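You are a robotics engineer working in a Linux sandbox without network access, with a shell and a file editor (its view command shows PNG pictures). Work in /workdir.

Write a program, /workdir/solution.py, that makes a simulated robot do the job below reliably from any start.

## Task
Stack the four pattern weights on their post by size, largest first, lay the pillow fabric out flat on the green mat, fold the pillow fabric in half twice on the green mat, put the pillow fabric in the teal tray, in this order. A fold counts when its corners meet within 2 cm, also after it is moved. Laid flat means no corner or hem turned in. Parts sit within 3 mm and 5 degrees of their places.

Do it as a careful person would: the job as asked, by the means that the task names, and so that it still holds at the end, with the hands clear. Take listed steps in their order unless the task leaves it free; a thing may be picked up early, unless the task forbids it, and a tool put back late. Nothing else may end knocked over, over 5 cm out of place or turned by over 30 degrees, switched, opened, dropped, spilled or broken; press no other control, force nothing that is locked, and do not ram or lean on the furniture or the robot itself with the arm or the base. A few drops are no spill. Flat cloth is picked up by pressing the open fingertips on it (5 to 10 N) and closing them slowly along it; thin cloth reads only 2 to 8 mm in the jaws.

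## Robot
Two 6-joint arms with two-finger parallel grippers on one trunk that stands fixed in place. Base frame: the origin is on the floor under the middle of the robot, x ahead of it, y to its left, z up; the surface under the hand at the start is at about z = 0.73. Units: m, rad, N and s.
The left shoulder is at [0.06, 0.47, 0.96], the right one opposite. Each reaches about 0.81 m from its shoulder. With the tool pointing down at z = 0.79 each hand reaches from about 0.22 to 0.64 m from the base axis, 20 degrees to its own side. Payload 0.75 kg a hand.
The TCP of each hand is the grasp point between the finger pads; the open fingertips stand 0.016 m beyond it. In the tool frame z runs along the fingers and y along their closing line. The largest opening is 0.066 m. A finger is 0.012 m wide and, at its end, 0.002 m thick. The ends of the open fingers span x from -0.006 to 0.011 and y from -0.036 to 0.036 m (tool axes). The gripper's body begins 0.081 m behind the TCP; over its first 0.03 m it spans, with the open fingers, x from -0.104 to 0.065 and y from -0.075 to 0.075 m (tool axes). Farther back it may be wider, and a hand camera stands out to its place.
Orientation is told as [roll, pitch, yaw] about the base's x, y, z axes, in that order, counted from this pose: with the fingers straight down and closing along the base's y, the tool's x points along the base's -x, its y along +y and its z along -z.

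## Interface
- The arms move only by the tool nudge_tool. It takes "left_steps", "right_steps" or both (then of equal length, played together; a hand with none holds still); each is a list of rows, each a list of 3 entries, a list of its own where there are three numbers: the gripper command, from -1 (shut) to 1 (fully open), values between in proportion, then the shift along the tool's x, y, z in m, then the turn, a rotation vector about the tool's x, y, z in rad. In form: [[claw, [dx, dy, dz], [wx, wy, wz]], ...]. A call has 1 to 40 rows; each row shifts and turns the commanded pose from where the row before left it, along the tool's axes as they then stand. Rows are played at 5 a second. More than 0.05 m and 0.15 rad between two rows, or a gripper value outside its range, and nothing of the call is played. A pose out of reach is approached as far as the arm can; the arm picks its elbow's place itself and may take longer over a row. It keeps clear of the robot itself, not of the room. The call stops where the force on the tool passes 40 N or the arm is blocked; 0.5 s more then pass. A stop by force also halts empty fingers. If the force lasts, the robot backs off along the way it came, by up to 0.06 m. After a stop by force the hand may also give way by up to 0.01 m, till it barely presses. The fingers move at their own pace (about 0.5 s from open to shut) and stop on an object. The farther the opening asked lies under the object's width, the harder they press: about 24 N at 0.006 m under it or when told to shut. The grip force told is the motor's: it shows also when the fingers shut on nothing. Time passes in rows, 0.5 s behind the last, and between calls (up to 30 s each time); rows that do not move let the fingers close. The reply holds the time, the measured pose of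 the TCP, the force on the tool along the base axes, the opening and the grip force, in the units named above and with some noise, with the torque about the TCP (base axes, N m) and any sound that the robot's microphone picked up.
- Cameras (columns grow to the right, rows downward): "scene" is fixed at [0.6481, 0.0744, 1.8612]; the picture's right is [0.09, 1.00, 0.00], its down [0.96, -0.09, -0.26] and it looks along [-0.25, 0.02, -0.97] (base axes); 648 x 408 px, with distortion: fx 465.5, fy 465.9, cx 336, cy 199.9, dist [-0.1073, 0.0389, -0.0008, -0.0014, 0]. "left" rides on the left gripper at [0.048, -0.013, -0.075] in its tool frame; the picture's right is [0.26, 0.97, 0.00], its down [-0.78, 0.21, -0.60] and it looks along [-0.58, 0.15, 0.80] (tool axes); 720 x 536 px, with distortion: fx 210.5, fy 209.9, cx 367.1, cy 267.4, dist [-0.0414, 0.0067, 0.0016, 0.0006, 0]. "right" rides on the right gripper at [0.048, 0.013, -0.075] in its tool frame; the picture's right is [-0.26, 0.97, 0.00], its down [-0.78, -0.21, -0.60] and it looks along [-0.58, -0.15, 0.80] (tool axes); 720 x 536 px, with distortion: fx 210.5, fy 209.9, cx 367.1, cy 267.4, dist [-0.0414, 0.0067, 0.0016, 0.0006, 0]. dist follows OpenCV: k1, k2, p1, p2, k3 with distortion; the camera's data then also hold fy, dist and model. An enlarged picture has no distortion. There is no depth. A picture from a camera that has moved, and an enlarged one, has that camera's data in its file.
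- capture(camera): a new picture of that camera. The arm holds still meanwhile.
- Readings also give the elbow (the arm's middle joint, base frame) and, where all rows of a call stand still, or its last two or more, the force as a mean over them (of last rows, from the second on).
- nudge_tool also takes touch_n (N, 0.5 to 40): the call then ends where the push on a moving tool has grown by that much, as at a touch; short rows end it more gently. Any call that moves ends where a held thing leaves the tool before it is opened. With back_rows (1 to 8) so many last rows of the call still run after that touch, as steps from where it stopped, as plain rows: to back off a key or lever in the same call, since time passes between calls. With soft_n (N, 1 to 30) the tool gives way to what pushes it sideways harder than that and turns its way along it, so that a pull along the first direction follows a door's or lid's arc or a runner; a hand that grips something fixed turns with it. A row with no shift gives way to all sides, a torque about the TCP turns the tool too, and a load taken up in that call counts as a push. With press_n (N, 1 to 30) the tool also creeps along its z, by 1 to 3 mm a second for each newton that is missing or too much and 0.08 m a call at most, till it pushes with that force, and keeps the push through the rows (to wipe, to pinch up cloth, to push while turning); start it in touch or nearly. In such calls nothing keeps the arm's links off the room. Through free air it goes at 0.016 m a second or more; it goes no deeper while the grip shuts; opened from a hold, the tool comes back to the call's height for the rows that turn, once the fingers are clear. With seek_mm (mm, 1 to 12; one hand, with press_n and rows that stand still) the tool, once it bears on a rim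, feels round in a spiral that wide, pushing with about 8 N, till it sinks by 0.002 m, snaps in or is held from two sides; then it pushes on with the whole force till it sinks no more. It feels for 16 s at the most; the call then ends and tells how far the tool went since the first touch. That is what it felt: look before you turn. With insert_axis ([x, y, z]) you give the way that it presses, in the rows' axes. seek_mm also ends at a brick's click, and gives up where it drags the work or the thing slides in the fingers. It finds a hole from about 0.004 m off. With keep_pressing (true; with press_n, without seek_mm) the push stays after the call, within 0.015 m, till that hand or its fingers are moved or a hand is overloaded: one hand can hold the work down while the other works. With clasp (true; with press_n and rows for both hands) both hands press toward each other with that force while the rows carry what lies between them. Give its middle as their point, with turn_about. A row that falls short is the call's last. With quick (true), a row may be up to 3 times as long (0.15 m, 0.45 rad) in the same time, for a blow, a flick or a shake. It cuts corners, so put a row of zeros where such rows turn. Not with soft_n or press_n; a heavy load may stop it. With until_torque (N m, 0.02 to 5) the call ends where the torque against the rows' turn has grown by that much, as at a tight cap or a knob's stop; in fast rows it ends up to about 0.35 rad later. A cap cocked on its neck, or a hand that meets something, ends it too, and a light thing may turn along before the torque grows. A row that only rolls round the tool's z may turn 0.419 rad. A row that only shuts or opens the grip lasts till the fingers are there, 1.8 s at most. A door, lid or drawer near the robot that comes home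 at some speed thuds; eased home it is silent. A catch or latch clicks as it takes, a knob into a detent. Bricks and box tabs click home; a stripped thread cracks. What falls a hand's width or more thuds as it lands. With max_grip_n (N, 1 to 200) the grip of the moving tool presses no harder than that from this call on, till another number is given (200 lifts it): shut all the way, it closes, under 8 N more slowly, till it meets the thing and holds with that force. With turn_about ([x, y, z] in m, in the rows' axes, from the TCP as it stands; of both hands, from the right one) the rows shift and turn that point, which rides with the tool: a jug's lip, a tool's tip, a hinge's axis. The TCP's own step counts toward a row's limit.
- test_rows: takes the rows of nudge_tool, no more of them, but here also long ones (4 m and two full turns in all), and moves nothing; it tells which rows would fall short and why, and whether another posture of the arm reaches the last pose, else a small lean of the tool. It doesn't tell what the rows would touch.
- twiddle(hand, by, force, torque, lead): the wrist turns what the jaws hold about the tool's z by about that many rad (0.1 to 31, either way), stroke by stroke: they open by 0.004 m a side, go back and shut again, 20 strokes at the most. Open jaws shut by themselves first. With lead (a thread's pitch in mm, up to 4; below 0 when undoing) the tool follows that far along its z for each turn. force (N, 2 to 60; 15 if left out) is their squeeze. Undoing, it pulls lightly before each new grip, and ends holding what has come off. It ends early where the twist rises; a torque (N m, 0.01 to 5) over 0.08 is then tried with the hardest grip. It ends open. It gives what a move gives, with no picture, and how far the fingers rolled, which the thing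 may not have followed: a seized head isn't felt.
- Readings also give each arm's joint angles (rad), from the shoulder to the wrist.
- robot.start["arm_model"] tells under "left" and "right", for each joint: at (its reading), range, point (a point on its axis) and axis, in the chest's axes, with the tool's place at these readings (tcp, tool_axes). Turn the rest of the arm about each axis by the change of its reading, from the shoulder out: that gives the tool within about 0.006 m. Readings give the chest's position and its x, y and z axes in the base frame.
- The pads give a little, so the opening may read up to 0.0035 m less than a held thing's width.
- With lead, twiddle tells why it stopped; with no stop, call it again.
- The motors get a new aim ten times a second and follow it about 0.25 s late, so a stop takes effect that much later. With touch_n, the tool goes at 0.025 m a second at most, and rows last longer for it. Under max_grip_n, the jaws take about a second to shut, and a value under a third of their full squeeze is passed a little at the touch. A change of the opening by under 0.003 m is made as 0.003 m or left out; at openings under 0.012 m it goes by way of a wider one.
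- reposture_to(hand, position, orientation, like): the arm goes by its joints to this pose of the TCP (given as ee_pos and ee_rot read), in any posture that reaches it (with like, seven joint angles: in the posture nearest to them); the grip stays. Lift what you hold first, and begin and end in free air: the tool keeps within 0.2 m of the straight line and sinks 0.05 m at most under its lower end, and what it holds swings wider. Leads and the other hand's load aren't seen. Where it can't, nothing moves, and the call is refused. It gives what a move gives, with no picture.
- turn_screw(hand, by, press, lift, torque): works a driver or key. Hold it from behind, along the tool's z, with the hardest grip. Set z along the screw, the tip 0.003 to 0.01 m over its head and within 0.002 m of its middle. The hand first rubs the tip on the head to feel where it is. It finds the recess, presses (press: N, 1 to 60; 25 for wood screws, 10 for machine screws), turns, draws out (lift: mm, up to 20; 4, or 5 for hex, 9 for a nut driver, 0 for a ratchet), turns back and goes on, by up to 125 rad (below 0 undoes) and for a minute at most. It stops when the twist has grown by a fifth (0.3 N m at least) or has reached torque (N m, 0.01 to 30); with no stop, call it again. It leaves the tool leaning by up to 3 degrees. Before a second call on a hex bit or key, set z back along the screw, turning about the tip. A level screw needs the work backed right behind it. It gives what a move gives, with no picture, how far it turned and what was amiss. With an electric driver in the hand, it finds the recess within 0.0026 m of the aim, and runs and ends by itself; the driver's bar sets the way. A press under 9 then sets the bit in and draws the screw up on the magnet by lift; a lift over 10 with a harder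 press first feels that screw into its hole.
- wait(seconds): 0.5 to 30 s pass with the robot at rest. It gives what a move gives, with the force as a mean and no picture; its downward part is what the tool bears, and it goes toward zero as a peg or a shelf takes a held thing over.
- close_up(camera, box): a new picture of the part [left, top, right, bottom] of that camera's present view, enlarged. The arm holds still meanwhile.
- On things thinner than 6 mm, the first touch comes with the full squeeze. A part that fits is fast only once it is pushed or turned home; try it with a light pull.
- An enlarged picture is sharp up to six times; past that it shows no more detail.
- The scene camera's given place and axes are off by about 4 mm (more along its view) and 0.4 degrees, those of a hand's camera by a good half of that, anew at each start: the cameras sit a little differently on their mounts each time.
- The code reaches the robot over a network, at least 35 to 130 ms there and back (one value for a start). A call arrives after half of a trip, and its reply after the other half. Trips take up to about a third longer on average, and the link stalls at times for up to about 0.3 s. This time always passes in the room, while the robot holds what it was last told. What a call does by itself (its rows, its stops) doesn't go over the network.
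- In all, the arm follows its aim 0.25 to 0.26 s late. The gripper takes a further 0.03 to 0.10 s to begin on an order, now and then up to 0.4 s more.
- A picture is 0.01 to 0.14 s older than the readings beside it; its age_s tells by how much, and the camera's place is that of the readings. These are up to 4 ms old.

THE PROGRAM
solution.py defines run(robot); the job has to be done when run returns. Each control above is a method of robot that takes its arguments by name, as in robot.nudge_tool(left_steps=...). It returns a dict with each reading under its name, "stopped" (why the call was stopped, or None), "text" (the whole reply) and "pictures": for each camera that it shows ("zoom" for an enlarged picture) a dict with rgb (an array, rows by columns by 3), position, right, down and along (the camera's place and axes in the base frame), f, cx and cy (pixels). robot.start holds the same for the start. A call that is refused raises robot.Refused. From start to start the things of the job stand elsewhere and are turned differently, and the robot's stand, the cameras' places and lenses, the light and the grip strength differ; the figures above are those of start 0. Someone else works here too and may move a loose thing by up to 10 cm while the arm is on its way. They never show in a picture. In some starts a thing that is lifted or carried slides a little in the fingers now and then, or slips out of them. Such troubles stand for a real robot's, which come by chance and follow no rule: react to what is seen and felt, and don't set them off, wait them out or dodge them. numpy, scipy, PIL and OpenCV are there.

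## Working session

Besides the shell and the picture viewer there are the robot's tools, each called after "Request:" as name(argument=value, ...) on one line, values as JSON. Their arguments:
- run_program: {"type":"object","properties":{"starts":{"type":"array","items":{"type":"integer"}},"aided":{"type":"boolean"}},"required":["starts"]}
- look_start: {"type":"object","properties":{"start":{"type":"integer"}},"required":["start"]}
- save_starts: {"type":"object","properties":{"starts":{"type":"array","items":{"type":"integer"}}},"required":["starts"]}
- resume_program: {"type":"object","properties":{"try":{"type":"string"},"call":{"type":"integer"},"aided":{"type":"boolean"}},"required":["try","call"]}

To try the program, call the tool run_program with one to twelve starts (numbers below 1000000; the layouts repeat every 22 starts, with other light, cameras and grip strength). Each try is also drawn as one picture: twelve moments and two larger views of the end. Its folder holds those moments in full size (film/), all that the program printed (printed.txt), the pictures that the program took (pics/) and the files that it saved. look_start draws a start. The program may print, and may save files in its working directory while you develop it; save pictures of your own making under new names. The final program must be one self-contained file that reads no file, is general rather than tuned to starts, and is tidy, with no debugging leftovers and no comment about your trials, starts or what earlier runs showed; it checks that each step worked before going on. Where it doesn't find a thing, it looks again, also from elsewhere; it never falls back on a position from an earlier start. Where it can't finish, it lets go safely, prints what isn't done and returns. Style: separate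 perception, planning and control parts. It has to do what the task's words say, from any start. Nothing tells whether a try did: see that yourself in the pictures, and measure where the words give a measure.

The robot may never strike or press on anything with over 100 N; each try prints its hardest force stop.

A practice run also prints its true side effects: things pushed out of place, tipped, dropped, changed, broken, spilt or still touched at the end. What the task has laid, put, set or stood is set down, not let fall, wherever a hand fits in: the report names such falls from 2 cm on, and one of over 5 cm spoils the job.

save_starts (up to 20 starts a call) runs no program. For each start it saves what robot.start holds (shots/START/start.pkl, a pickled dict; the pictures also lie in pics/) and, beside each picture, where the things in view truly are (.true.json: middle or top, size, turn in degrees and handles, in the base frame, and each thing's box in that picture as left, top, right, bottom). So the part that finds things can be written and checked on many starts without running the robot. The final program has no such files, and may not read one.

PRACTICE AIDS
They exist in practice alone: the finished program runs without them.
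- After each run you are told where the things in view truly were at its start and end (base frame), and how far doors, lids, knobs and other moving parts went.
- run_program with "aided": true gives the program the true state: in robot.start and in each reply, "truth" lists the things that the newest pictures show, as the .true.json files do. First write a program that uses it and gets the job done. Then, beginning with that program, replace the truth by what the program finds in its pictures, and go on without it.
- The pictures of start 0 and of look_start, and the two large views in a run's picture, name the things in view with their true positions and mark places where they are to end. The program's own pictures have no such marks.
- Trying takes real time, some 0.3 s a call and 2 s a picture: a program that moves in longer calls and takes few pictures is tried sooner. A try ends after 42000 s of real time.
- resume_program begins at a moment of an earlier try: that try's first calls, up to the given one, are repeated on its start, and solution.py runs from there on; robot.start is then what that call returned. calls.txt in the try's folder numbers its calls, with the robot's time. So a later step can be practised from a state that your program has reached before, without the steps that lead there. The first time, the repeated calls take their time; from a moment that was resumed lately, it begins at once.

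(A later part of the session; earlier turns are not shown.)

```bash
cd /workdir; cat src/55_hands.py src/50_rig.py src/20_fabric_view.py
```

```text
def travel(rig, poses, opening=None, rest=0):
    """Go over everything on the table to above the given poses."""
    paths = {}
    for hand, pose in poses.items():
        paths[hand] = [end if end.point[2] > TABLE_Z + TRAVEL_HEIGHT else Pose(above(end.point, TRAVEL_HEIGHT), end.axes)
                       for end in (rig.goal(hand), pose)]
    return rig.move(paths, speed=0.23, jaws=None if opening is None else dict.fromkeys(poses, opening), rest=rest)


def carry(rig, table, facings, stations, speed=0.2, rest=0):
    """Lead the hands that hold the fabric through stations."""
    if not rig.move(plan_carry(rig.arms, table, facings, stations), speed, rest=rest):
        raise Mishap("a hand was stopped on its way")


def press_down(rig, poses, push=PINCH_PUSH):
    """Set the fingertips of one or both hands down with a push; False if they are stopped on the way."""
    if max(rig.goal(hand).point[2] - pose.point[2] for hand, pose in poses.items()) > 0.025:
        rig.move({hand: raised(pose, 0.012) for hand, pose in poses.items()})
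    touches = {hand: shifted(pose, rig.miss(hand)[:2]) for hand, pose in poses.items()}
    for again in range(4):
        aims = {hand: [touch, rig.arms[hand].pressing(touch, rig.aim[hand], push)][bool(again):] for hand, touch in touches.items()}
        if not rig.move(aims, speed=0.06):
            return False
        where(rig, *aims)  #dev
        errors = {hand: rig.tip(hand).point[2] - touch.point[2] for hand, touch in touches.items()}
        touches = {hand: raised(touches[hand], error) for hand, error in errors.items() if abs(error) > 0.0015}
        if not touches:
            break
    return True


def sweep(rig, ends, opening):
    """Draw fingertips that bear on the fabric along the table to their ends."""
    for _ in range(2):
        rig.move({hand: shifted(rig.goal(hand), end - rig.tip(hand).point[:2]) for hand, end in ends.items()},
                 speed=0.04, jaws=dict.fromkeys(ends, opening))
        where(rig)  #dev
    [rig.hand_view(h) for h in ends if KEEP.get('peek')]  #dev


def lift_off(rig, hands):
    rig.move({hand: Pose(rig.tip(hand).point + 0.07 * UP, rig.goal(hand).axes) for hand in hands}, speed=0.15)


def gather(rig, hand, pose):
    """Take hold of the uppermost fold of a heap: a bunch of folds would tangle in the jaws."""
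    for height in np.arange(0.031, 0.0, -0.008):
        rig.set_jaws({hand: HEAP_BITE.opening})
        rig.move({hand: raised(pose, height)}, speed=0.12)
        where(rig, hand); rig.hand_view(hand)  #dev
        rig.set_jaws({hand: AIR_GRIP}, rows=4)
        log('PINCHED', hand, rig.opening(hand))  #dev
        if rig.opening(hand) > 0.0015:
            break
    rig.move({hand: raised(pose, height + 0.03)}, speed=0.1)
    rig.hand_view(hand)  #dev


def pinch(rig, hand, pose):
    """Gather a pleat of the uppermost layer between the fingertips; tells where they were set down."""
    press_down(rig, {hand: pose})
    grip = rig.tip(hand)
    rig.set_jaws({hand: FABRIC_GRIP})
    rig.move({hand: raised(pose, 0.035)}, speed=0.1)
    log('PINCHED', hand, rig.opening(hand)); rig.hand_view(hand)  #dev
    return grip


def let_go(rig, hands, opening):
    """Open the jaws and draw the fingers straight up."""
    rig.set_jaws(dict.fromkeys(hands, opening))
    lift_off(rig, hands)


def unpinch(rig, table, grips, corners):
    """Set the held corners of a hem down in their places.

    The hands come down toward each other, so that the loose ends trail out behind them and are not
    turned under. The opening fingers then draw the pleats out flat."""
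    across = unit(corners["left"].place - corners["right"].place)
    ends = {hand: plan_release(rig.arms[hand], table, grips[hand], corners[hand]) for hand in HANDS}
    rig.move({hand: raised(shifted(end, -0.008 * SIDE[hand] * across), 0.02) for hand, end in ends.items()}, speed=0.12)
    pleats = {hand: end for hand, end in ends.items() if grips[hand] is not HANGING_GRIP}
    press_down(rig, {hand: shifted(end, -0.034 * SIDE[hand] * across) for hand, end in pleats.items()})
    for hand, end in pleats.items():
        sweep(rig, {hand: end.point[:2] + 0.003 * SIDE[hand] * across}, PLEAT_WIDTH)
    lift_off(rig, pleats)
    for hand in set(ends) - set(pleats):
        rig.move({hand: raised(ends[hand], 0.004)}, speed=0.1)
        let_go(rig, [hand], FULL_OPENING)


def unscoop(rig, hands, outward, opening):
    """Let go of a crease by drawing the outer fingers away, so that it falls outward."""
    poses = {hand: rig.goal(hand) for hand in hands}
    rig.move({hand: Pose(point + np.copysign(opening / 2, axes[:2, 1] @ outward) * axes[:, 1], axes)
              for hand, (point, axes) in poses.items()}, 0.04, dict.fromkeys(hands, opening))
    lift_off(rig, hands)


def swivel(rig, paths):
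    """Turn folded fabric on the mat under the fingertips."""
    starts = {hand: path[0] for hand, path in paths.items()}
    travel(rig, starts, STROKING_JAWS)
    press_down(rig, starts, 7.0)
    rig.move({hand: [Pose(pose.point + rig.goal(hand).point - path[0].point, pose.axes) for pose in path[1:]]
              for hand, path in paths.items()}, speed=0.06)
    where(rig)  #dev
    lift_off(rig, paths)
    rig.move({hand: shifted(rig.goal(hand), -0.08 * rig.arms[hand].outward(path[-1].point)) for hand, path in paths.items()})


def rub(rig, hand, shift, starts):
    """Hold the fabric down with one hand, and let the other one's fingertips slide lightly over it."""
    if travel(rig, starts, STROKING_JAWS):
        press_down(rig, {OTHER[hand]: starts[OTHER[hand]]}, 11.0)
        press_down(rig, {hand: starts[hand]}, 1.5)
        rig.move({hand: shifted(rig.goal(hand), shift)}, speed=0.04)
        lift_off(rig, HANDS)


def stroke(rig, table, strokes, push=PINCH_PUSH):
    """Shift the fabric under the fingertips of one or both hands; a stroke tells a place and a shift."""
    plans = {hand: plan_stroke(rig.arms[hand], table, *path) for hand, path in strokes.items()}
    poses = {hand: pose for hand, (pose, _) in plans.items()}
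    if max(cost for _, cost in plans.values()) < 10 and travel(rig, poses, STROKING_JAWS):
        press_down(rig, poses, push)
        sweep(rig, {hand: rig.tip(hand).point[:2] + shift for hand, (_, shift) in strokes.items()}, STROKING_JAWS)
        lift_off(rig, strokes)


# ========================================================================= control

class Rig:
    """The robot, moved by true fingertip poses and seen through calibrated cameras."""

    ROWS_A_SECOND = 5
    ROWS_A_CALL = 40
    # Friction leaves each joint about this far behind its command (rad), and weight this far beyond.
    LAG = np.array([0.003, 0.010, 0.008, 0.002, 0.003, 0.004])
    DROOP = np.array([0.0, 0.010, 0.008, 0.0, 0.0, 0.0])

    def __init__(self, robot):
        self.robot = robot
        self.reading = start = robot.start
        chest = Pose(np.array(start["chest position"]), np.array(start["chest axes"]).T)
        self.arms = {hand: ArmModel(start["arm_model"][hand], chest) for hand in HANDS}
        self.cameras = {name: View(start["pictures"][name]) for name in ("scene", *HANDS)}
        self.scene = self.cameras["scene"]
        self.command = {hand: self.read_pose(hand) for hand in HANDS}
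        self.aim = {hand: self.angles(hand) for hand in HANDS}
        self.lead = {hand: np.zeros(6) for hand in HANDS}
        self.jaws = {hand: FULL_OPENING for hand in HANDS}
        self.adrift = set(HANDS)
        for hand, arm in self.arms.items():
            tool, camera = self.read_pose(hand), self.cameras[hand].pose
            arm.mount = Pose((camera.point - tool.point) @ tool.axes - FINGERTIP, tool.axes.T @ camera.axes)

    # ---- readings

    def read_pose(self, hand):
        axes = Rotation.from_euler("xyz", self.reading[hand + "_ee_rot"]).as_matrix() @ TOOL_DOWN
        return Pose(np.array(self.reading[hand + "_ee_pos"]), axes)

    def angles(self, hand):
        """The joint angles, refined by the pose reading, which has more digits."""
        arm = self.arms[hand]
        told = np.array(self.reading[hand + "_joint angles"])[arm.JOINTS]
        refined, miss = arm.solve(self.read_pose(hand), told, arm.read_pose, ease=0.0)
        return refined if miss < 3e-4 else told

    def tip(self, hand):
        return self.arms[hand].tip_pose(self.angles(hand))

    def goal(self, hand):
        """The fingertip pose last asked for."""
        return self.arms[hand].tip_pose(self.aim[hand])

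    def miss(self, hand):
        return np.clip(self.goal(hand).point - self.tip(hand).point, -0.006, 0.006)

    def opening(self, hand):
        return self.reading[hand + "_opening"]

    def holds(self, hand):
        return self.jaws[hand] < self.opening(hand) - 0.0012

    def push(self, hand):
        """How hard the hand bears down."""
        return self.reading[hand + "_wrist_force"][2]

    # ---- cameras

    def view(self, camera, around):
        """A camera's whole picture, or an enlarged one of the part around some points."""
        if around is None:
            view = View(self.robot.capture(camera=camera)["pictures"][camera])
        else:
            box = self.cameras[camera].box_around(around)
            view = View(self.robot.close_up(camera=camera, box=box)["pictures"]["zoom"])
        view.pose = self.cameras[camera].pose
        return view

    def hand_view(self, hand, around=None):
        self.cameras[hand].pose = self.arms[hand].camera_pose(self.angles(hand))
        return self.view(hand, around)

    def scene_view(self, around=None):
        return self.view("scene", around)

    # ---- motion

    def move(self, paths, speed=0.2, jaws=None, rest=0, **options):
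        """Lead the fingertips of one or both hands through poses, in step; False if stopped on the way."""
        arms = [self.arms[hand] for hand in paths]
        rows = [np.array([self.aim[hand] for hand in paths])]
        for goals in zip(*([path] if isinstance(path, Pose) else path for path in paths.values())):
            rows.extend(plan_leg(arms, rows[-1], goals, speed / self.ROWS_A_SECOND))
        return self.follow(dict(zip(paths, np.swapaxes(rows[1:] + rows[-1:] * rest, 0, 1))), jaws, **options)

    def steer(self, hand, pose, speed=0.06):
        """Move to a pose, aiming past it by as much as the hand has missed its last goal."""
        return self.move({hand: Pose(pose.point + self.miss(hand), pose.axes)}, speed)

    def set_jaws(self, jaws, rows=1, rest=0, **options):
        """Open or shut the jaws, evenly over some rows, with the arms still."""
        return self.play({hand: [self.command[hand]] * (rows + rest) for hand in jaws}, jaws, rows, **options)

    def follow(self, tracks, jaws=None, **options):
        """Play joint tracks, commanding each joint ahead of its aim by what friction holds it back."""
        for hand in sorted(self.adrift.intersection(tracks)):
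            if self.goal(hand).point[2] > TABLE_Z + 0.025:
                self.anchor(hand, self.aim[hand])
        commands = {hand: [] for hand in tracks}
        for hand, track in tracks.items():
            for angles in track:
                self.lead[hand] = np.clip(self.lead[hand] + 3 * (angles - self.aim[hand]), -self.LAG, self.LAG)
                self.aim[hand] = angles
                commands[hand].append(self.arms[hand].read_pose(angles + self.lead[hand] - self.DROOP))
        return self.play(commands, jaws or {}, **options)

    def swing(self, hand, pose):
        """Go to a pose in free air by the joints: rows cannot lead the wrist through its straight posture."""
        if not self.anchor(hand, self.arms[hand].solve(pose, self.aim[hand] * [1, 1, 1, 0, 1, 0])[0]):
            raise Mishap("an arm cannot take its posture")

    def anchor(self, hand, angles):
        """Set an arm's command outright. Rows are relative to it, and it is unknown at first and after a stop."""
        pose = self.arms[hand].read_pose(angles - self.DROOP)
        orientation = Rotation.from_matrix(pose.axes @ TOOL_DOWN).as_euler("xyz")
        try:
            self.reading = self.robot.reposture_to(hand=hand, position=pose.point.tolist(),
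                                                   orientation=orientation.tolist(),
                                                   like=np.insert(angles, 2, 0.0).tolist())
        except self.robot.Refused:
            log('NOTE REFUSED', traceback.format_exc()[-200:].strip().splitlines()[-1])  #dev
            return False
        self.command[hand], self.aim[hand] = pose, angles
        self.adrift.discard(hand)
        return True

    def play(self, commands, jaws, jaw_rows=None, **options):
        """Go through commanded TCP poses; False if stopped by force or by the end of the reach.

        Soft things that settle in the jaws also end a call, so the rest is then played on."""
        total = len(next(iter(commands.values())))
        widths = {hand: np.interp(np.arange(total) + 1, [0, jaw_rows or total],
                                  [self.jaws[hand], jaws.get(hand, self.jaws[hand])]) for hand in commands}
        self.jaws.update(jaws)
        done = 0
        while done < total:
            rows, origins = self.rows_for(commands, widths, done)
            self.reading = self.robot.nudge_tool(**rows, **options)
            if not self.reading["stopped"] and "out of reach" not in self.reading["text"]:
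                done = origins[-1] + 1
                continue
            log('STOP', self.reading["stopped"])  #dev
            self.adrift.update(HANDS)
            settled = re.search(r"row (\d+).*left the tool", self.reading["text"])
            for hand in commands if settled else HANDS:
                self.command[hand] = self.arms[hand].read_pose(self.angles(hand) - self.DROOP)
            if not settled:
                for hand in HANDS:
                    self.aim[hand], self.lead[hand] = self.angles(hand), np.zeros(6)
                return False
            done = origins[min(int(settled[1]), len(origins)) - 1]
        return True

    def rows_for(self, commands, widths, first):
        """The rows of one call, from a given pose on, and the pose that each row leads toward."""
        rows, origins = {hand + "_steps": [] for hand in commands}, []
        for index in range(first, len(next(iter(commands.values())))):
            legs = {hand: (self.command[hand], poses[index]) for hand, poses in commands.items()}
            parts = 1 + int(max(max(length(end.point - begin.point) / 0.0495,
                                    length(turn_vector(begin.axes.T @ end.axes)) / 0.149)
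                                for begin, end in legs.values()))
            if len(origins) + parts > self.ROWS_A_CALL:
                break
            origins += [index] * parts
            for (hand, leg), part in product(legs.items(), range(1, parts + 1)):
                last, pose = self.command[hand], blend(*leg, part / parts)
                rows[hand + "_steps"].append([float(np.clip(2 * widths[hand][index] / FULL_OPENING - 1, -1, 1)),
                                              ((pose.point - last.point) @ last.axes).round(7).tolist(),
                                              turn_vector(last.axes.T @ pose.axes).round(7).tolist()])
                self.command[hand] = pose
        return rows, origins


def tint(rgb):
    """How far colours lie from green toward magenta: about 0 for grey, and the same in light and shade."""
    light = np.log(cv2.GaussianBlur(np.float32(rgb), (0, 0), 1.0) + 12)
    return light @ np.float32([1, -2, 1])


def orange_coloured(rgb):
    hue, saturation, _ = hue_saturation_value(rgb)
    return (hue > 5) & (hue < 28) & (saturation > 0.4) & (tint(rgb) > 0.13)


def print_of(rgb):
    """The print's figure: high on its lavender leaves, low on its orange ground."""
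    light = np.log(np.float32(rgb) + 12)
    return cv2.GaussianBlur(light[..., 2] - light[..., 0], (0, 0), 1.5)


def printed(top):
    """Where a map shows the orange and lavender print."""
    _, saturation, value = hue_saturation_value(top.rgb)
    tints, orange = tint(top.rgb), orange_coloured(top.rgb)
    if top.area(orange) < 2e-4:
        return np.zeros_like(orange)
    bright = value > 0.4 * np.median(value[orange])
    mask = (tints > np.median(tints[orange]) - 0.27) & (bright | (saturation > 0.35))
    mask &= cv2.dilate(np.uint8(orange & bright), top.disc(0.036)) > 0
    return top.opened(top.closed(mask, 0.003), 0.003)


def fabric_patches(top):
    """The parts of a map that show the print, largest first."""
    return top.patches(printed(top), 4e-4)


def mirror_line(view, place, across):
    """How far the fabric's middle line passes from a place, in a direction across it; None if it does not show.

    The print is mirrored about that line."""
    top = TopView(view, place, 0.09, 0.001, 0.002)
    figure, shown = print_of(top.rgb), cv2.erode(np.uint8(printed(top)), top.disc(0.004))
    layers, matches = np.dstack([figure, shown]), []
    for slant in np.linspace(-0.16, 0.16, 9):
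        axes = heading(bearing(across) + slant + np.array([0, np.pi / 2]))
        strip = top.sample(place[:2] + 0.001 * np.moveaxis(np.mgrid[-60:61, -50:51:2], 0, -1) @ axes, layers)
        for offset in range(-25, 26):
            ahead, behind = strip[63 + offset:96 + offset], strip[25 + offset:58 + offset][::-1]
            both = ahead[..., 1] * behind[..., 1] > 0.99
            if both.sum() > 250:
                matches.append((np.corrcoef(ahead[both, 0], behind[both, 0])[0, 1], offset, slant))
    score, offset, slant = max(matches, default=(0, 0, 0))
    log('NOTE axis', round(score, 2), offset, round(slant, 2))  #dev
    return 0.001 * offset if score > 0.6 else None


Tip = namedtuple("Tip", "place inward angle")


def hem_corners(right, left, way):
    """The corners at the ends of a far (1) or a near (-1) hem, by the hand on their side."""
    across = unit(left - right)
    return {hand: Tip(place, unit(way * leftward(across) - SIDE[hand] * across), np.pi / 2)
            for hand, place in (("right", right), ("left", left))}


class Silhouette:
    """The fabric's outline on the table."""

    SPACING = 0.002
    HEMS = {-1: (0, 3), 1: (1, 2)}  # the near and the far one, as lines from a right corner to a left one
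    DIAGONALS = ((0, 2), (1, 3))
    OPEN_CORNER = 0.026  # the most bluntness that an open corner shows

    def __init__(self, top, patch):
        self.top = top
        self.area = top.area(patch)
        self.middle = top.places[patch].mean(0)
        rim = ndimage.gaussian_filter1d(top.outline(patch), 1.5, axis=0, mode="wrap")
        run = np.r_[0, np.cumsum(length(np.diff(rim, axis=0)))]
        self.rim = np.stack([np.interp(np.arange(0, run[-1], self.SPACING), run, part) for part in rim.T], -1)
        self.box = Rectangle.around(self.rim)

    def depth(self, place):
        """How far a place lies inside the outline; negative outside."""
        return cv2.pointPolygonTest(np.float32(self.rim), (float(place[0]), float(place[1])), True)

    def stretch(self, place, distance):
        """The rim from a place on for some way: anticlockwise, or back if the distance is negative."""
        steps = np.arange(int(abs(distance) / self.SPACING) + 1) * int(np.sign(distance))
        return self.rim[(np.argmin(length(self.rim - place)) + steps) % len(self.rim)]

    def tip_at(self, place):
        ahead, behind = (unit(self.stretch(place, way)[-1] - place) for way in (0.045, -0.045))
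        angle = (bearing(behind) - bearing(ahead)) % (2 * np.pi)
        return Tip(place, heading(bearing(ahead) + angle / 2), angle)

    def tip_toward(self, direction):
        return self.tip_at(self.rim[np.argmax(self.rim @ direction)])

    def tips(self):
        """The outline's pointed places, anticlockwise."""
        angles = np.array([self.tip_at(place).angle for place in self.rim])
        sharpest = angles == ndimage.minimum_filter1d(angles, 31, mode="wrap")
        return [self.tip_at(place) for place in self.rim[sharpest & (angles < 2.3)]]

    def corners(self):
        """The four outermost tips: near right, far right, far left, near left."""
        return [self.tip_toward(outward) for outward in self.box.diagonals]

    def nearest(self, place):
        return self.rim[np.argmin(length(self.rim - place[:2]))]

    def rim_toward(self, direction):
        """Where a line from the middle leaves the outline."""
        return self.rim[np.argmax(unit(self.rim - self.middle) @ direction)]

    def hem(self, way):
        """The corners of the far (1) or the near (-1) hem, by the hand on their side."""
        return hem_corners(*(self.corners()[index].place for index in self.HEMS[way]), way)

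    def bluntness(self, place, outward):
        """How broad a corner's very end is: a corner that is turned in or under ends in a straight edge."""
        end = self.rim[length(self.rim - place) < 0.05] - place
        ways = heading(bearing(outward) + np.linspace(-0.2, 0.2, 5))
        return max(np.ptp(end[end @ way > (end @ way).max() - 0.003] @ leftward(way)) for way in ways)

    def corner_print(self, index):
        """The print in a corner by the millimetre, from 4 mm inside its hems on; rows run along the long one."""
        hems = [self.stretch(self.corners()[index].place, way * (-1) ** index)[12:] for way in (-0.07, 0.07)]
        axes = np.array([unit(hem[-1] - hem[0]) for hem in hems])
        normals = leftward(axes.T).T
        meeting = np.linalg.lstsq(normals, np.sum(normals * np.mean(hems, axis=1), axis=1), rcond=None)[0]
        return print_of(self.top.sample(meeting + 0.001 * np.moveaxis(np.mgrid[4:50, 4:50], 0, -1) @ axes))

    def open_corners(self):
        """Which corners lie open. The print is mirrored, so an open corner shows the same figure as another."""
        prints = [self.corner_print(index) for index in range(4)]
        likeness = [max(cv2.matchTemplate(other, own[3:-3, 3:-3], cv2.TM_CCOEFF_NORMED).max()
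                        for other in prints if other is not own) for own in prints]
        bluntness = [self.bluntness(corner.place, outward) for corner, outward in zip(self.corners(), self.box.diagonals)]
        return (np.array(likeness) > 0.55) & (np.array(bluntness) < self.OPEN_CORNER)

    def shortfall(self, line):
        """By how much two corners lie nearer to each other than on the flat fabric."""
        flat, corners = Rectangle(self.middle, FABRIC_SIZE, 0.0).corners, self.corners()
        return length(flat[line[0]] - flat[line[1]]) - length(corners[line[0]].place - corners[line[1]].place)

    def worst_shortfall(self):
        return max(self.shortfall((index - 1, index)) for index in range(4))

    def skew(self):
        """1 if the diagonal from the near right corner is the longer one, or else -1."""
        return 1 if self.shortfall(self.DIAGONALS[0]) < self.shortfall(self.DIAGONALS[1]) else -1

    def disorder(self, way):
        """Zero for a far (1) or near (-1) hem that lies at full length with open corners, and more the worse it lies."""
        line = self.HEMS[way]
        return 0.03 * np.sum(~self.open_corners()[list(line)]) + max(self.shortfall(line) - 0.02, 0)

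    def deepest_dent(self):
        """How far the rim falls back behind the straight lines from corner to corner."""
        places = np.array([corner.place for corner in self.corners()])
        return max(-self.depth(place) for place in np.linspace(places, np.roll(places, 1, axis=0), 30).reshape(-1, 2))

    def is_spread(self):
        return self.area > 0.09 and min(map(self.shortfall, self.HEMS.values())) < 0.075

    def is_flat(self):
        return (self.area > 0.972 * FABRIC_SIZE.prod() and self.open_corners().all() and self.deepest_dent() < 0.017
                and self.worst_shortfall() < 0.02)


def tip_near(view, tip, spread=0.022):
    """A tip of the fabric as a closer picture shows it, and whether it lies open; as it was, if it is not to be seen."""
    top = TopView(view, tip.place, 0.13, 0.001, 0.002)
    for patch in fabric_patches(top)[:1]:
        seen = Silhouette(top, patch)
        near = seen.rim[length(seen.rim - tip.place) < spread]
        if len(near):
            place = near[np.argmin(near @ tip.inward)]
            log('blunt', seen.bluntness(place, -tip.inward))  #dev
            return tip._replace(place=place), seen.bluntness(place, -tip.inward) < seen.OPEN_CORNER
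    return tip, False


def upper_corner(top, figure, corner):
    """Where the uppermost layer ends near a corner of the folded fabric, whose long hems run across the table,
    by the figure that the print shows in a corner; None if that figure is not there."""
    edges = sorted(bearing(corner.inward) + np.array([-np.pi / 4, np.pi / 4]), key=lambda edge: abs(np.cos(edge)))
    matches = []
    for skew in np.linspace(-0.3, 0.3, 11):
        places = corner.place + 0.001 * np.moveaxis(np.mgrid[-12:95, -12:95], 0, -1) @ heading(edges + skew)
        scores = cv2.matchTemplate(print_of(top.sample(places))[4:, 4:], figure, cv2.TM_CCOEFF_NORMED)
        matches.append((scores.max(), places[np.unravel_index(np.argmax(scores), scores.shape)]))
    score, place = max(matches, key=lambda match: match[0])
    log('NOTE ncc', round(float(score), 2), top_error(place))  #dev
    return place if score > 0.65 else None


def fabric_extent(view):
    """A rectangle around the fabric, wherever it is on the table; None if it is not to be seen."""
    top = TopView(view, (0.5, 0.0), 0.75, 0.002, 0.02)
    patches = [patch for patch in fabric_patches(top) if top.area(patch) > 0.004]
    return Rectangle.around(top.outline(patches[0])) if patches else None


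# The lowest point of hanging fabric, and the bearing along which the fabric lies flat just above it.
HangingTip = namedtuple("HangingTip", "point plane")


def hanging_tip(views, region, heights):
    """The lowest tip of fabric that hangs over a region, between two heights, as all the pictures
    allow it; None if none hangs there."""
    step = 0.003
    local = np.array(list(product(*(np.arange(-half, half + step / 2, step) for half in region.size / 2))))
    points = np.array([above(region.place(local), height) for height in np.arange(*heights, step)])
    masks = [cv2.erode(cv2.dilate(255 * np.uint8(orange_coloured(view.rgb)), np.ones((13, 13))), np.ones((9, 9)))
             for view in views]
    filled = np.all([view.sample(points, mask) > 127 for view, mask in zip(views, masks)], axis=0)
    levels = np.nonzero(filled.any(1))[0]
    levels = max(np.split(levels, 1 + np.nonzero(np.diff(levels) * step > 0.025)[0]), key=len)
    if len(levels) * step < 0.015:
        return None
    lowest, body = points[levels[0]][filled[levels[0]]][0], points[filled]
    end = body[(length(body - lowest) < 0.05) & (body[:, 2] < lowest[2] + 0.023), :2]
    middle = body[length(body - lowest) < 0.025, :2].mean(0)
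    sights = np.array([bearing(middle - view.pose.point[:2]) for view in views])
    widths = np.ptp(end @ leftward(heading(sights).T), axis=0)
    planes = np.linspace(0, np.pi, 36, endpoint=False)
    misfit = length(0.004 + 0.044 * np.abs(np.sin(planes[:, None] - sights)) - widths)
    return HangingTip(np.r_[middle, lowest[2]], planes[np.argmin(misfit)])
```

```bash
cd /workdir; cat dev.py e53.py e54.py e38.py; cat tmp/nt.sh; cat src/00_head.py
```

```text
# ---------------------------------------------------------------- development hooks
import pickle, time, base64, zlib, traceback
np.set_printoptions(precision=4, suppress=True, linewidth=220)
_LOG = open('log.txt', 'w'); _VIEWS = []; _T0 = time.time()
def log(*a): print(f'[{Spy.n} {Spy.t:.0f}s {time.time()-_T0:.0f}r]', *a, file=_LOG, flush=True)
class Spy:
    n = 0; t = 0.; truth = {}; rig = None; states = {}
    def __init__(s, robot): s._r = robot; s.start = robot.start; s.Refused = robot.Refused; Spy.truth = {t['name']: t for t in robot.start.get('truth', [])}
    def __getattr__(s, name):
        def call(**kw):
            Spy.n += 1
            r = getattr(s._r, name)(**kw); Spy.t = r.get('t', Spy.t)
            Spy.truth.update({t['name']: t for t in r.get('truth', [])})
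            extra = [l for l in r['text'].split('\n') if not l.startswith(('t:', 'left_', 'right_', 'chest', 'left joints', 'right joints', 'taken', 'stops so far')) and 'of its own' not in l]
            if extra: log('   >>', name, extra)
            if Spy.rig is not None:
                d = {k: v for k, v in Spy.rig.__dict__.items() if k in ('command', 'aim', 'lead', 'jaws', 'reading', 'adrift')}
                if 't' in r: d['reading'] = r
                d['reading'] = {k: v for k, v in d['reading'].items() if k not in ('pictures', 'truth', 'text', 'arm_model')}
                d['command'] = {h: tuple(p) for h, p in d['command'].items()}
                Spy.states[Spy.n] = pickle.dumps(d)
            return r
        return call
def _spy_view(name):
    plain = getattr(Rig, name)
    def f(self, *a, **k):
        v = plain(self, *a, **k)
        _VIEWS.append(dict(n=Spy.n, kind=name, hand=a[0] if a and isinstance(a[0], str) else None, pose=tuple(v.pose), focal=v.focal, centre=v.centre, distortion=v.distortion,
                           png=cv2.imencode('.jpg', v.rgb, [cv2.IMWRITE_JPEG_QUALITY, 96, cv2.IMWRITE_JPEG_SAMPLING_FACTOR, cv2.IMWRITE_JPEG_SAMPLING_FACTOR_444])[1], tips={h: tuple(self.tip(h)) for h in HANDS}, opening={h: self.opening(h) for h in HANDS}, truth=dict(Spy.truth)))
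        return v
    setattr(Rig, name, f)
_spy_view('hand_view'); _spy_view('scene_view')
_plain_init = Rig.__init__
def _init(self, robot): _plain_init(self, robot); Spy.rig = self
Rig.__init__ = _init
def where(rig, *hands):
    for h in hands or HANDS:
        t, g = rig.tip(h), rig.goal(h)
        log('  ', h, t.point, 'err', (1000 * (t.point - g.point)).round(1), np.degrees(turn_vector(t.axes @ g.axes.T)).round(1), 'F', rig.reading[h + '_wrist_force'], 'o', rig.opening(h), 'q', rig.angles(h).round(2))
def fab():
    f = Spy.truth.get('pillow fabric')
    if f: log('   fabric', f['own_corners'], 'open', f['lies_open'], 'top', f['top_z'], {k: v for k, v in f.items() if k not in ('name', 'corners', 'own_corners', 'lies_open', 'top_z', 'centre')}); return np.array(f['own_corners'])
def off_truth(name, p):
    name = {0.058: 'large', 0.05: 'medium', 0.042: 'small', 0.034: 'tiny'}[name] + ' pattern weight' if not isinstance(name, str) else {'basket': 'remnant basket', 'weight tray': 'pattern weight tray'}.get(name, name)
    if name in Spy.truth and 'off' in KEEP: return 'off', (1000 * (p - KEEP['off'][:2] - Spy.truth[name]['centre'][:2])).round(1).tolist(), Spy.truth[name]['centre'][2]
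KEEP = {}
def restore(robot):
    D = pickle.loads(zlib.decompress(base64.b64decode(STATE)))
    key = lambda r: np.r_[r['t'], r['left_ee_pos'], r['right_ee_pos']]
    d = min(D, key=lambda d: np.abs(key(pickle.loads(d['state'])['reading']) - key(robot.start)).sum()); Spy.which = D.index(d) if 0 else [x is d for x in D].index(True)
    log('resumed', d['name'], d['n'], key(pickle.loads(d['state'])['reading']) - key(robot.start))
    real = robot.start; robot.start = d['start']
    for p in robot.start['pictures'].values(): p['rgb'] = np.zeros(p['rgb'], np.uint8)
    rig = Rig(robot); rig.__dict__.update(pickle.loads(d['state'])); rig.command = {h: Pose(*p) for h, p in rig.command.items()}
    for h in HANDS: rig.arms[h].errors = d['errors'][h]
    rig.scene.pose = Pose(*d['scene']); Spy.n = d['n']; KEEP.update(d['keep'])
    return rig, Rectangle(*KEEP['mat'])
def run(robot):
    spy = Spy(robot)
    try: main(spy)
    except BaseException: log(traceback.format_exc()); print(traceback.format_exc()[-600:])
    rig = Spy.rig; st = dict(spy.start); st['pictures'] = {c: {**p, 'rgb': p['rgb'].shape} for c, p in st['pictures'].items()}
    pickle.dump(dict(start=st, states=Spy.states, errors={h: rig.arms[h].errors for h in HANDS}, scene=tuple(rig.scene.pose), keep=KEEP), open('state.pkl', 'wb'))
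    pickle.dump(_VIEWS, open('views.pkl', 'wb')); log('end')
FOCALS=[465,328,323,335,377,316,358,452,301,287,336,358,420,373,321,294,409,330,454,510,494,323]
def variant(rig, starts):
    return int(np.argmin([abs(FOCALS[s] + 0.5 - rig.scene.focal[0]) for s in starts]))
def true_obstacles():
    out = []; off = KEEP['off'][:2]
    for name, size, h in (('teal tray', None, 0.04), ('remnant basket', None, 0.06), ('pattern weight tray', None, 0.012), ('weight post', 0.088, 0.012), ('weight post', 0.05, 0.084)):
        t = Spy.truth.get(name)
        if t: out.append(Obstacle(Rectangle.around(Rectangle(np.array(t['centre'][:2]) + off, np.array([size, size] if size else t['size'][:2]), 0 if size else np.radians(t['yaw'])).corners), h))
        else: log('no truth of', name)
    return out
def gaps():
    if not Spy.truth: return
    C = np.array(Spy.truth['pillow fabric']['own_corners']); D = 1000 * length(C[:, None] - C[None]); log('   GAPS', [int(D[a, b]) for a, b in ((0, 1), (1, 2), (2, 3), (3, 0), (0, 2), (1, 3))])

def held_corners(rig):
    if not Spy.truth: return ''
    C=np.array(Spy.truth['pillow fabric']['own_corners'])+KEEP['off']
    return ' '.join(f"{h[0]}{np.argmin(d)}:{1000*d.min():.0f}" for h in HANDS for d in [length(C-rig.tip(h).point)])
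def tip_error(rig,h,tip):
    if not Spy.truth: return tip
    C=np.array(Spy.truth['pillow fabric']['own_corners'])+KEEP['off']; k=np.argmin(C[:,2]); top=rig.tip(OTHER[h]).point
    return str((1000*(top[2]-C[:,2])).round().astype(int).tolist()).replace(' ','')+('None' if tip is None else str((1000*(tip-C[k])@turn(bearing(rig.arms[h].outward(top))*UP)).round().astype(int).tolist()).replace(' ',''))
def which_corner(tip):
    if not Spy.truth: return ''
    d=length(TC()-tip.place); return f'c{np.argmin(d)}:{1000*d.min():.0f}'
def TC(): return np.array(Spy.truth['pillow fabric']['own_corners'])[:,:2]+KEEP['off'][:2]
def cg(tag=''):
    if not Spy.truth: return
    C=np.array(Spy.truth['pillow fabric']['own_corners']); C=1000*(C-[0,0,.73]); D=length(C[:,None]-C[None])
    if D.max()>200: out=pairs()
    else: out=[int(D.max())]+(C-[*C[:,:2].mean(0),0]).round().astype(int).tolist()
    log('NOTE',tag+str(out).replace(' ',''))
def mark():
    if Spy.truth: C=np.array(Spy.truth['pillow fabric']['own_corners']); k=sorted(np.argsort(C[:,2])[:2],key=lambda i:C[i,1]); KEEP['mark']=(k,C[k,:2])
def moved():
    if Spy.truth: k,B=KEEP['mark']; log('NOTE mv'+str((1000*(np.array(Spy.truth['pillow fabric']['own_corners'])[k,:2]-B)).round().astype(int).tolist()).replace(' ',''))
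def top_error(place):
    if not Spy.truth: return ''
    C=np.array(Spy.truth['pillow fabric']['own_corners'])+KEEP['off']; k=np.argmax(C[:,2]-(length(C[:,:2]-place)>0.06))
    return str((1000*(place-C[k,:2])).round().astype(int).tolist()).replace(' ','')
def resumed(robot):
    rig,mat=restore(robot); table=Table(mat); view=rig.scene_view()
    for name,t in (('teal tray','teal tray'),('basket','remnant basket'),('weight tray','pattern weight tray')):
        table.see_vessel(view,name,np.array(Spy.truth[t]['centre'][:2]) if t in Spy.truth else np.array([.65,.33]),0.1)
    survey(rig,table); return rig,table
def polar(tag):
    f=Spy.truth['pillow fabric']; C=1000*np.array(f['own_corners']); m=C[:,:2].mean(0); r=unit(m-1000*np.array(f['centre'][:2]))
    P=(C[:,:2]-m)@np.array([r,leftward(r)]).T; s=lambda v:str(v.round().astype(int).tolist()).replace(' ','')
    log('NOTE',tag,int(length(C[:,None]-C[None]).max()),'r'+s(P[:,0]),'t'+s(P[:,1]),'z'+s(C[:,2]-730))
def modes(tag):
    if not Spy.truth: return
    f=Spy.truth['pillow fabric']; C=1000*np.array(f['own_corners']); m=C[:,:2].mean(0); r=unit(m-1000*np.array(f['centre'][:2]))
    P=(C[:,:2]-m)@np.array([r,leftward(r)*KEEP.get('tsign',1)]).T; s=lambda v:str(v.round().astype(int).tolist()).replace(' ','')
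    M=np.array([[1,-1,-1,1],[-1,-1,1,1],[1,-1,1,-1]])/2   # half c0c3 - c1c2, inner - outer, skew
    log('NOTE',tag,int(length(C[:,None]-C[None]).max()),'r'+s(M@P[:,0])+'t'+s(M@P[:,1])+'z%d'%(C[:,2].max()-730))
def TC3(): return 1000*np.array(Spy.truth['pillow fabric']['own_corners'])
def ss(v): return str(np.round(v).astype(int).tolist()).replace(' ','')
def pairs(): C=TC3(); return ss(C[0]-C[1])+ss(C[3]-C[2])
P=dict(b1=0.002,t1=0.,bl=0.002,br=0.002,inset=0.025,lean=0.5,swing=0)
CHOICES={}
def draw(rig):
    rng=KEEP.setdefault('rng',np.random.default_rng(int(rig.scene.focal[0]*100)+KEEP.get('seed',0)))
    for k,v in CHOICES.items(): P[k]=v[rng.integers(len(v))]
    log('NOTE P',' '.join(f'{k}={P[k]}' for k in CHOICES))
def swing_test(rig,fold):
    g={h:rig.goal(h) for h in HANDS}
    if P['swing'] and fold is FIRST_FOLD and g['left'].point[2]>0.85:
        cg('pre'); rig.move({h:[raised(shifted(g[h],[d,0]),0.02) for d in [0,-0.092]*4] for h in HANDS},speed=0.24,rest=4); rig.move(g,speed=0.1,rest=3)
def true_slant():
    if not Spy.truth: return ''
    d=TC()[1]-TC()[3]; return np.sign(d[0]*d[1])
def peek(rig,h,tag=''):
    for g in HANDS: t=rig.tip(g); rig.hand_view(g, t.point+np.array([[x,y*SIDE[g],z] for x in(-.05,.05) for y in(.025,.0) for z in(0,.03)]))
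    D=TC3()-KEEP['c0']; log('NOTE',tag,'o%.1f/%.1f'%(1000*rig.opening('left'),1000*rig.opening(h)),'F%d'%rig.push(h),'z%.1f'%(1000*(t.point[2]-TABLE_Z)),ss(D[:,0]),ss(D[:,1]))
def main(robot):
    rig,table=resumed(robot); P.update(V.get('P',{})); log('NOTE',str(V).replace("'",'').replace(' ','')); seen=look_at_fabric(rig,table); cg('SW'); KEEP['c0']=TC3()
    grips=plan_second_crease(rig.arms,table,seen,1); travel(rig,grips,V.get('w',0.066)); grips=centre_on_crease(rig,grips); grips={h:shifted(g,[V.get('b'+h[0],0)/1000,0]) for h,g in grips.items()}; rig.move({h:raised(g,0.012) for h,g in grips.items()},speed=0.05)
    for step in V['s']:
        hands=[h for h in HANDS if h[0] in step[0]]; k,v=step[1:]
        if k=='p': press_down(rig,{h:grips[h] for h in hands},v)
        if k=='o': rig.set_jaws(dict.fromkeys(hands,v/1000),rows=V.get('rows',4))
        if k=='u': rig.move({h:Pose(rig.tip(h).point+v/1000*UP,grips[h].axes) for h in hands},speed=0.05,rest=1)
        if k=='z': rig.move({h:raised(grips[h],v/1000) for h in hands},speed=0.05,rest=1)
        peek(rig,'right',f'{step[0]}{k}{v}')
        if k=='p': [mirror_line(rig.hand_view(h),rig.tip(h).point,np.array([1.,0])) for h in hands]
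    if V.get('stop'): return
    goal=plan_packet_spot(table,-1)
    for paths in plan_trail(grips,SECOND_FOLD,goal,-1): rig.move(paths,speed=0.12,rest=2); peek(rig,'right'); cg()
    unscoop(rig,HANDS,-goal.axes[:,0],0.03); check_fold(look_afresh(rig,table),SECOND_FOLD)
def look(rig,tag): rig.scene_view(above(np.array([[.45,0],[.46,.01]]))); log('NOTE',tag,pairs(),'z%d'%(TC3()[:,2].min()-730))
def main(robot):
    rig,table=resumed(robot); P.update(V.get('P',{})); log('NOTE',str(V).replace("'",'').replace(' ','')); seen=look_at_fabric(rig,table); skew=seen.skew(); gaps()
    seen=slide_within_reach(rig,table,seen); goal=Rectangle(table.mat.place((-0.165, 0.0)) * [1, 0.5], None, 0.0)
    grips=plan_first_crease(rig.arms,table,seen,skew); travel(rig,grips,PLEAT_WIDTH); grips=take_pleats(rig,centre_on_crease(rig,grips),SINGLE_PLEAT,np.zeros(2))
    up,down=plan_trail(grips,FIRST_FOLD,goal,-1); rig.move(up,speed=0.12,rest=2); look(rig,'up')
    g={h:rig.goal(h) for h in HANDS}; m=(g['left'].point+g['right'].point)/2
    def at(a,s=1,z=0.04):
        R=turn(np.array([a,0,0.])); return {h:Pose(m+[-0.06,0,z]+s*R@(p.point-m),R@p.axes) for h,p in g.items()}
    for a,s in V['scan']: rig.move(at(a,s),speed=0.1,rest=6); look(rig,f'a{a} s{s}')
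    rig.move(down,speed=0.12,rest=2); look(rig,'down')
    unscoop(rig,HANDS,-goal.axes[:,0],0.03); check_fold(look_afresh(rig,table),FIRST_FOLD)
def main(robot):
    rig=Rig(robot); table=Table(calibrate(rig)); KEEP.update(limit=V.get('limit',300),again=V.get('again',0),seed=V.get('seed',0)); CHOICES.update(V.get('choices',{})); P.update(V.get('P',{}))
    try:
        if V.get('weights'):
            park(rig); survey(rig,table); stack_weights(rig,table); Q=np.array(Spy.truth['weight post']['centre'])
            log('NOTE W',[ss(1000*(np.array(Spy.truth[n+' pattern weight']['centre'])-[*Q[:2],0.73])) for n in ('large','medium','small','tiny')])
        put_fabric_away(rig,table,[]); log('NOTE DONE',round(Spy.t))
    except StepFailed as e: log('NOTE FAILED',e)
#!/bin/bash
for d in /workdir/runs/$1_start*; do echo "== ${d##*/}"; grep -E "NOTE|PINCH|STOP|GAPS|Trace|Error$2" $d/log.txt | sed -E 's/^\[([0-9]+) [0-9]+s [0-9]+r\] */\1 /; s/NOTE //; s/stopped in row [0-9]+ //; s/; the commanded.*//; s/the held thing left the tool/LT/; s/PINCHED (.)[a-z]+ /P\1/' | cut -c1-150 | tr '\n' '|'; echo; done
"""Stack the pattern weights on their post, then spread, fold and put away the pillow fabric.

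Parts, in order: geometry, perception (pictures to places), planning (places to
hand poses), control (hand poses to robot calls) and the job that ties them up.

All places are told in the base frame as pinned to the cutting mat: its inch grid
is the target against which the scene camera and both arms are calibrated.
"""
import re
from collections import namedtuple
from itertools import product

import cv2
import numpy as np
from scipy import ndimage
from scipy.interpolate import interp1d
from scipy.optimize import least_squares
from scipy.spatial.transform import Rotation

STEPS = ("stack the weights on their post", "lay the fabric out flat", "fold it in half twice", "put it in the teal tray")
FABRIC_ROUNDS = 8
HANDS = ("left", "right")
OTHER = {"left": "right", "right": "left"}
SIDE = {"left": 1.0, "right": -1.0}
TABLE_Z = 0.73
GRID_PITCH = 0.0254
MAT_SIZE = np.array([0.42, 0.52])
FULL_OPENING = 0.066
FINGERTIP = np.array([0.003, 0.0, 0.0155])  # from the TCP, in tool axes
FABRIC_SIZE = np.array([0.31, 0.435])
WEIGHT_DIAMETERS = (0.058, 0.050, 0.042, 0.034)
WEIGHT_THICKNESS = 0.014
WEIGHT_HOLE = 0.011
WEIGHT_UNDER_TIPS = 0.0025  # how far a held weight stands out below the fingertips
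POST_BASE_DIAMETER = 0.09
POST_BASE_HEIGHT = 0.012
POST_HEIGHT = 0.084
TRAVEL_HEIGHT = 0.125
PINCH_PUSH = 4.5
FABRIC_GRIP = 0.002  # the opening that holds the fabric without creasing it for good
AIR_GRIP = 0.0008  # the opening that holds a single corner
FOUR_PLIES = 0.0029  # the least that the jaws then read with four plies between them
STROKING_JAWS = 0.006
PLEAT_WIDTH = 0.048  # how much of a hem a pinch gathers
HEM_SPAN = 0.35  # between two hands that hold a long hem taut by its gathered ends
TOOL_DOWN = np.diag([-1.0, 1.0, -1.0])
UP = np.array([0.0, 0.0, 1.0])


class StepFailed(Exception):
    """A step of the job cannot be completed."""


class Mishap(Exception):
    """The fabric has not gone as meant, and has to be taken up afresh."""


# ======================================================================== geometry

Pose = namedtuple("Pose", "point axes")


def turn(vector):
    """Rotation matrix of a rotation vector."""
    return cv2.Rodrigues(np.asarray(vector, float))[0]


def turn_vector(matrix):
    return Rotation.from_matrix(matrix).as_rotvec()


def length(vectors):
    return np.linalg.norm(vectors, axis=-1)


def unit(vectors):
    return np.asarray(vectors) / np.maximum(length(vectors), 1e-9)[..., None]


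def bearing(vector):
    return float(np.arctan2(vector[1], vector[0]))


def wrapped(angle):
    return (angle + np.pi) % (2 * np.pi) - np.pi


def heading(angle):
    return np.stack([np.cos(angle), np.sin(angle)], -1)


def leftward(vector):
    """A plane vector turned by a quarter turn."""
    return np.array([-vector[1], vector[0]])


def above(places, height=0.0):
    """Points at a height over the table."""
    places = np.asarray(places, float)[..., :2]
    return np.concatenate([places, np.full_like(places[..., :1], TABLE_Z + height)], -1)


def blend(first, second, share):
    swing = turn_vector(first.axes.T @ second.axes)
    return Pose(first.point + share * (second.point - first.point), first.axes @ turn(share * swing))


class Rectangle(namedtuple("Rectangle", "middle size yaw")):
    """A rectangle on the table; its first axis is the one nearer to the base's x."""

    @classmethod
    def around(cls, places):
        middle, size, degrees = cv2.minAreaRect(np.float32(places[:, :2] * 1000))
        quarters = round(degrees / 90)
        size = size[::-1] if quarters % 2 else size
        return cls(np.array(middle) / 1000, np.array(size) / 1000, np.radians(degrees - 90 * quarters))

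    @property
    def axes(self):
        return np.array([heading(self.yaw), leftward(heading(self.yaw))]).T

    @property
    def corners(self):
        return self.place(np.array([[-1, -1], [1, -1], [1, 1], [-1, 1]]) * self.size / 2)

    @property
    def diagonals(self):
        """The directions in which the corners point."""
        return heading(self.yaw + np.pi / 4 * np.array([-3, -1, 1, 3]))

    def grown(self, margin):
        return self._replace(size=self.size + 2 * margin)

    def place(self, local):
        return self.middle + np.asarray(local) @ self.axes.T

    def local(self, places):
        return (np.asarray(places)[..., :2] - self.middle) @ self.axes

    def depth(self, places):
        """How far places lie inside the outline; negative outside."""
        return (self.size / 2 - np.abs(self.local(places))).min(-1)
```

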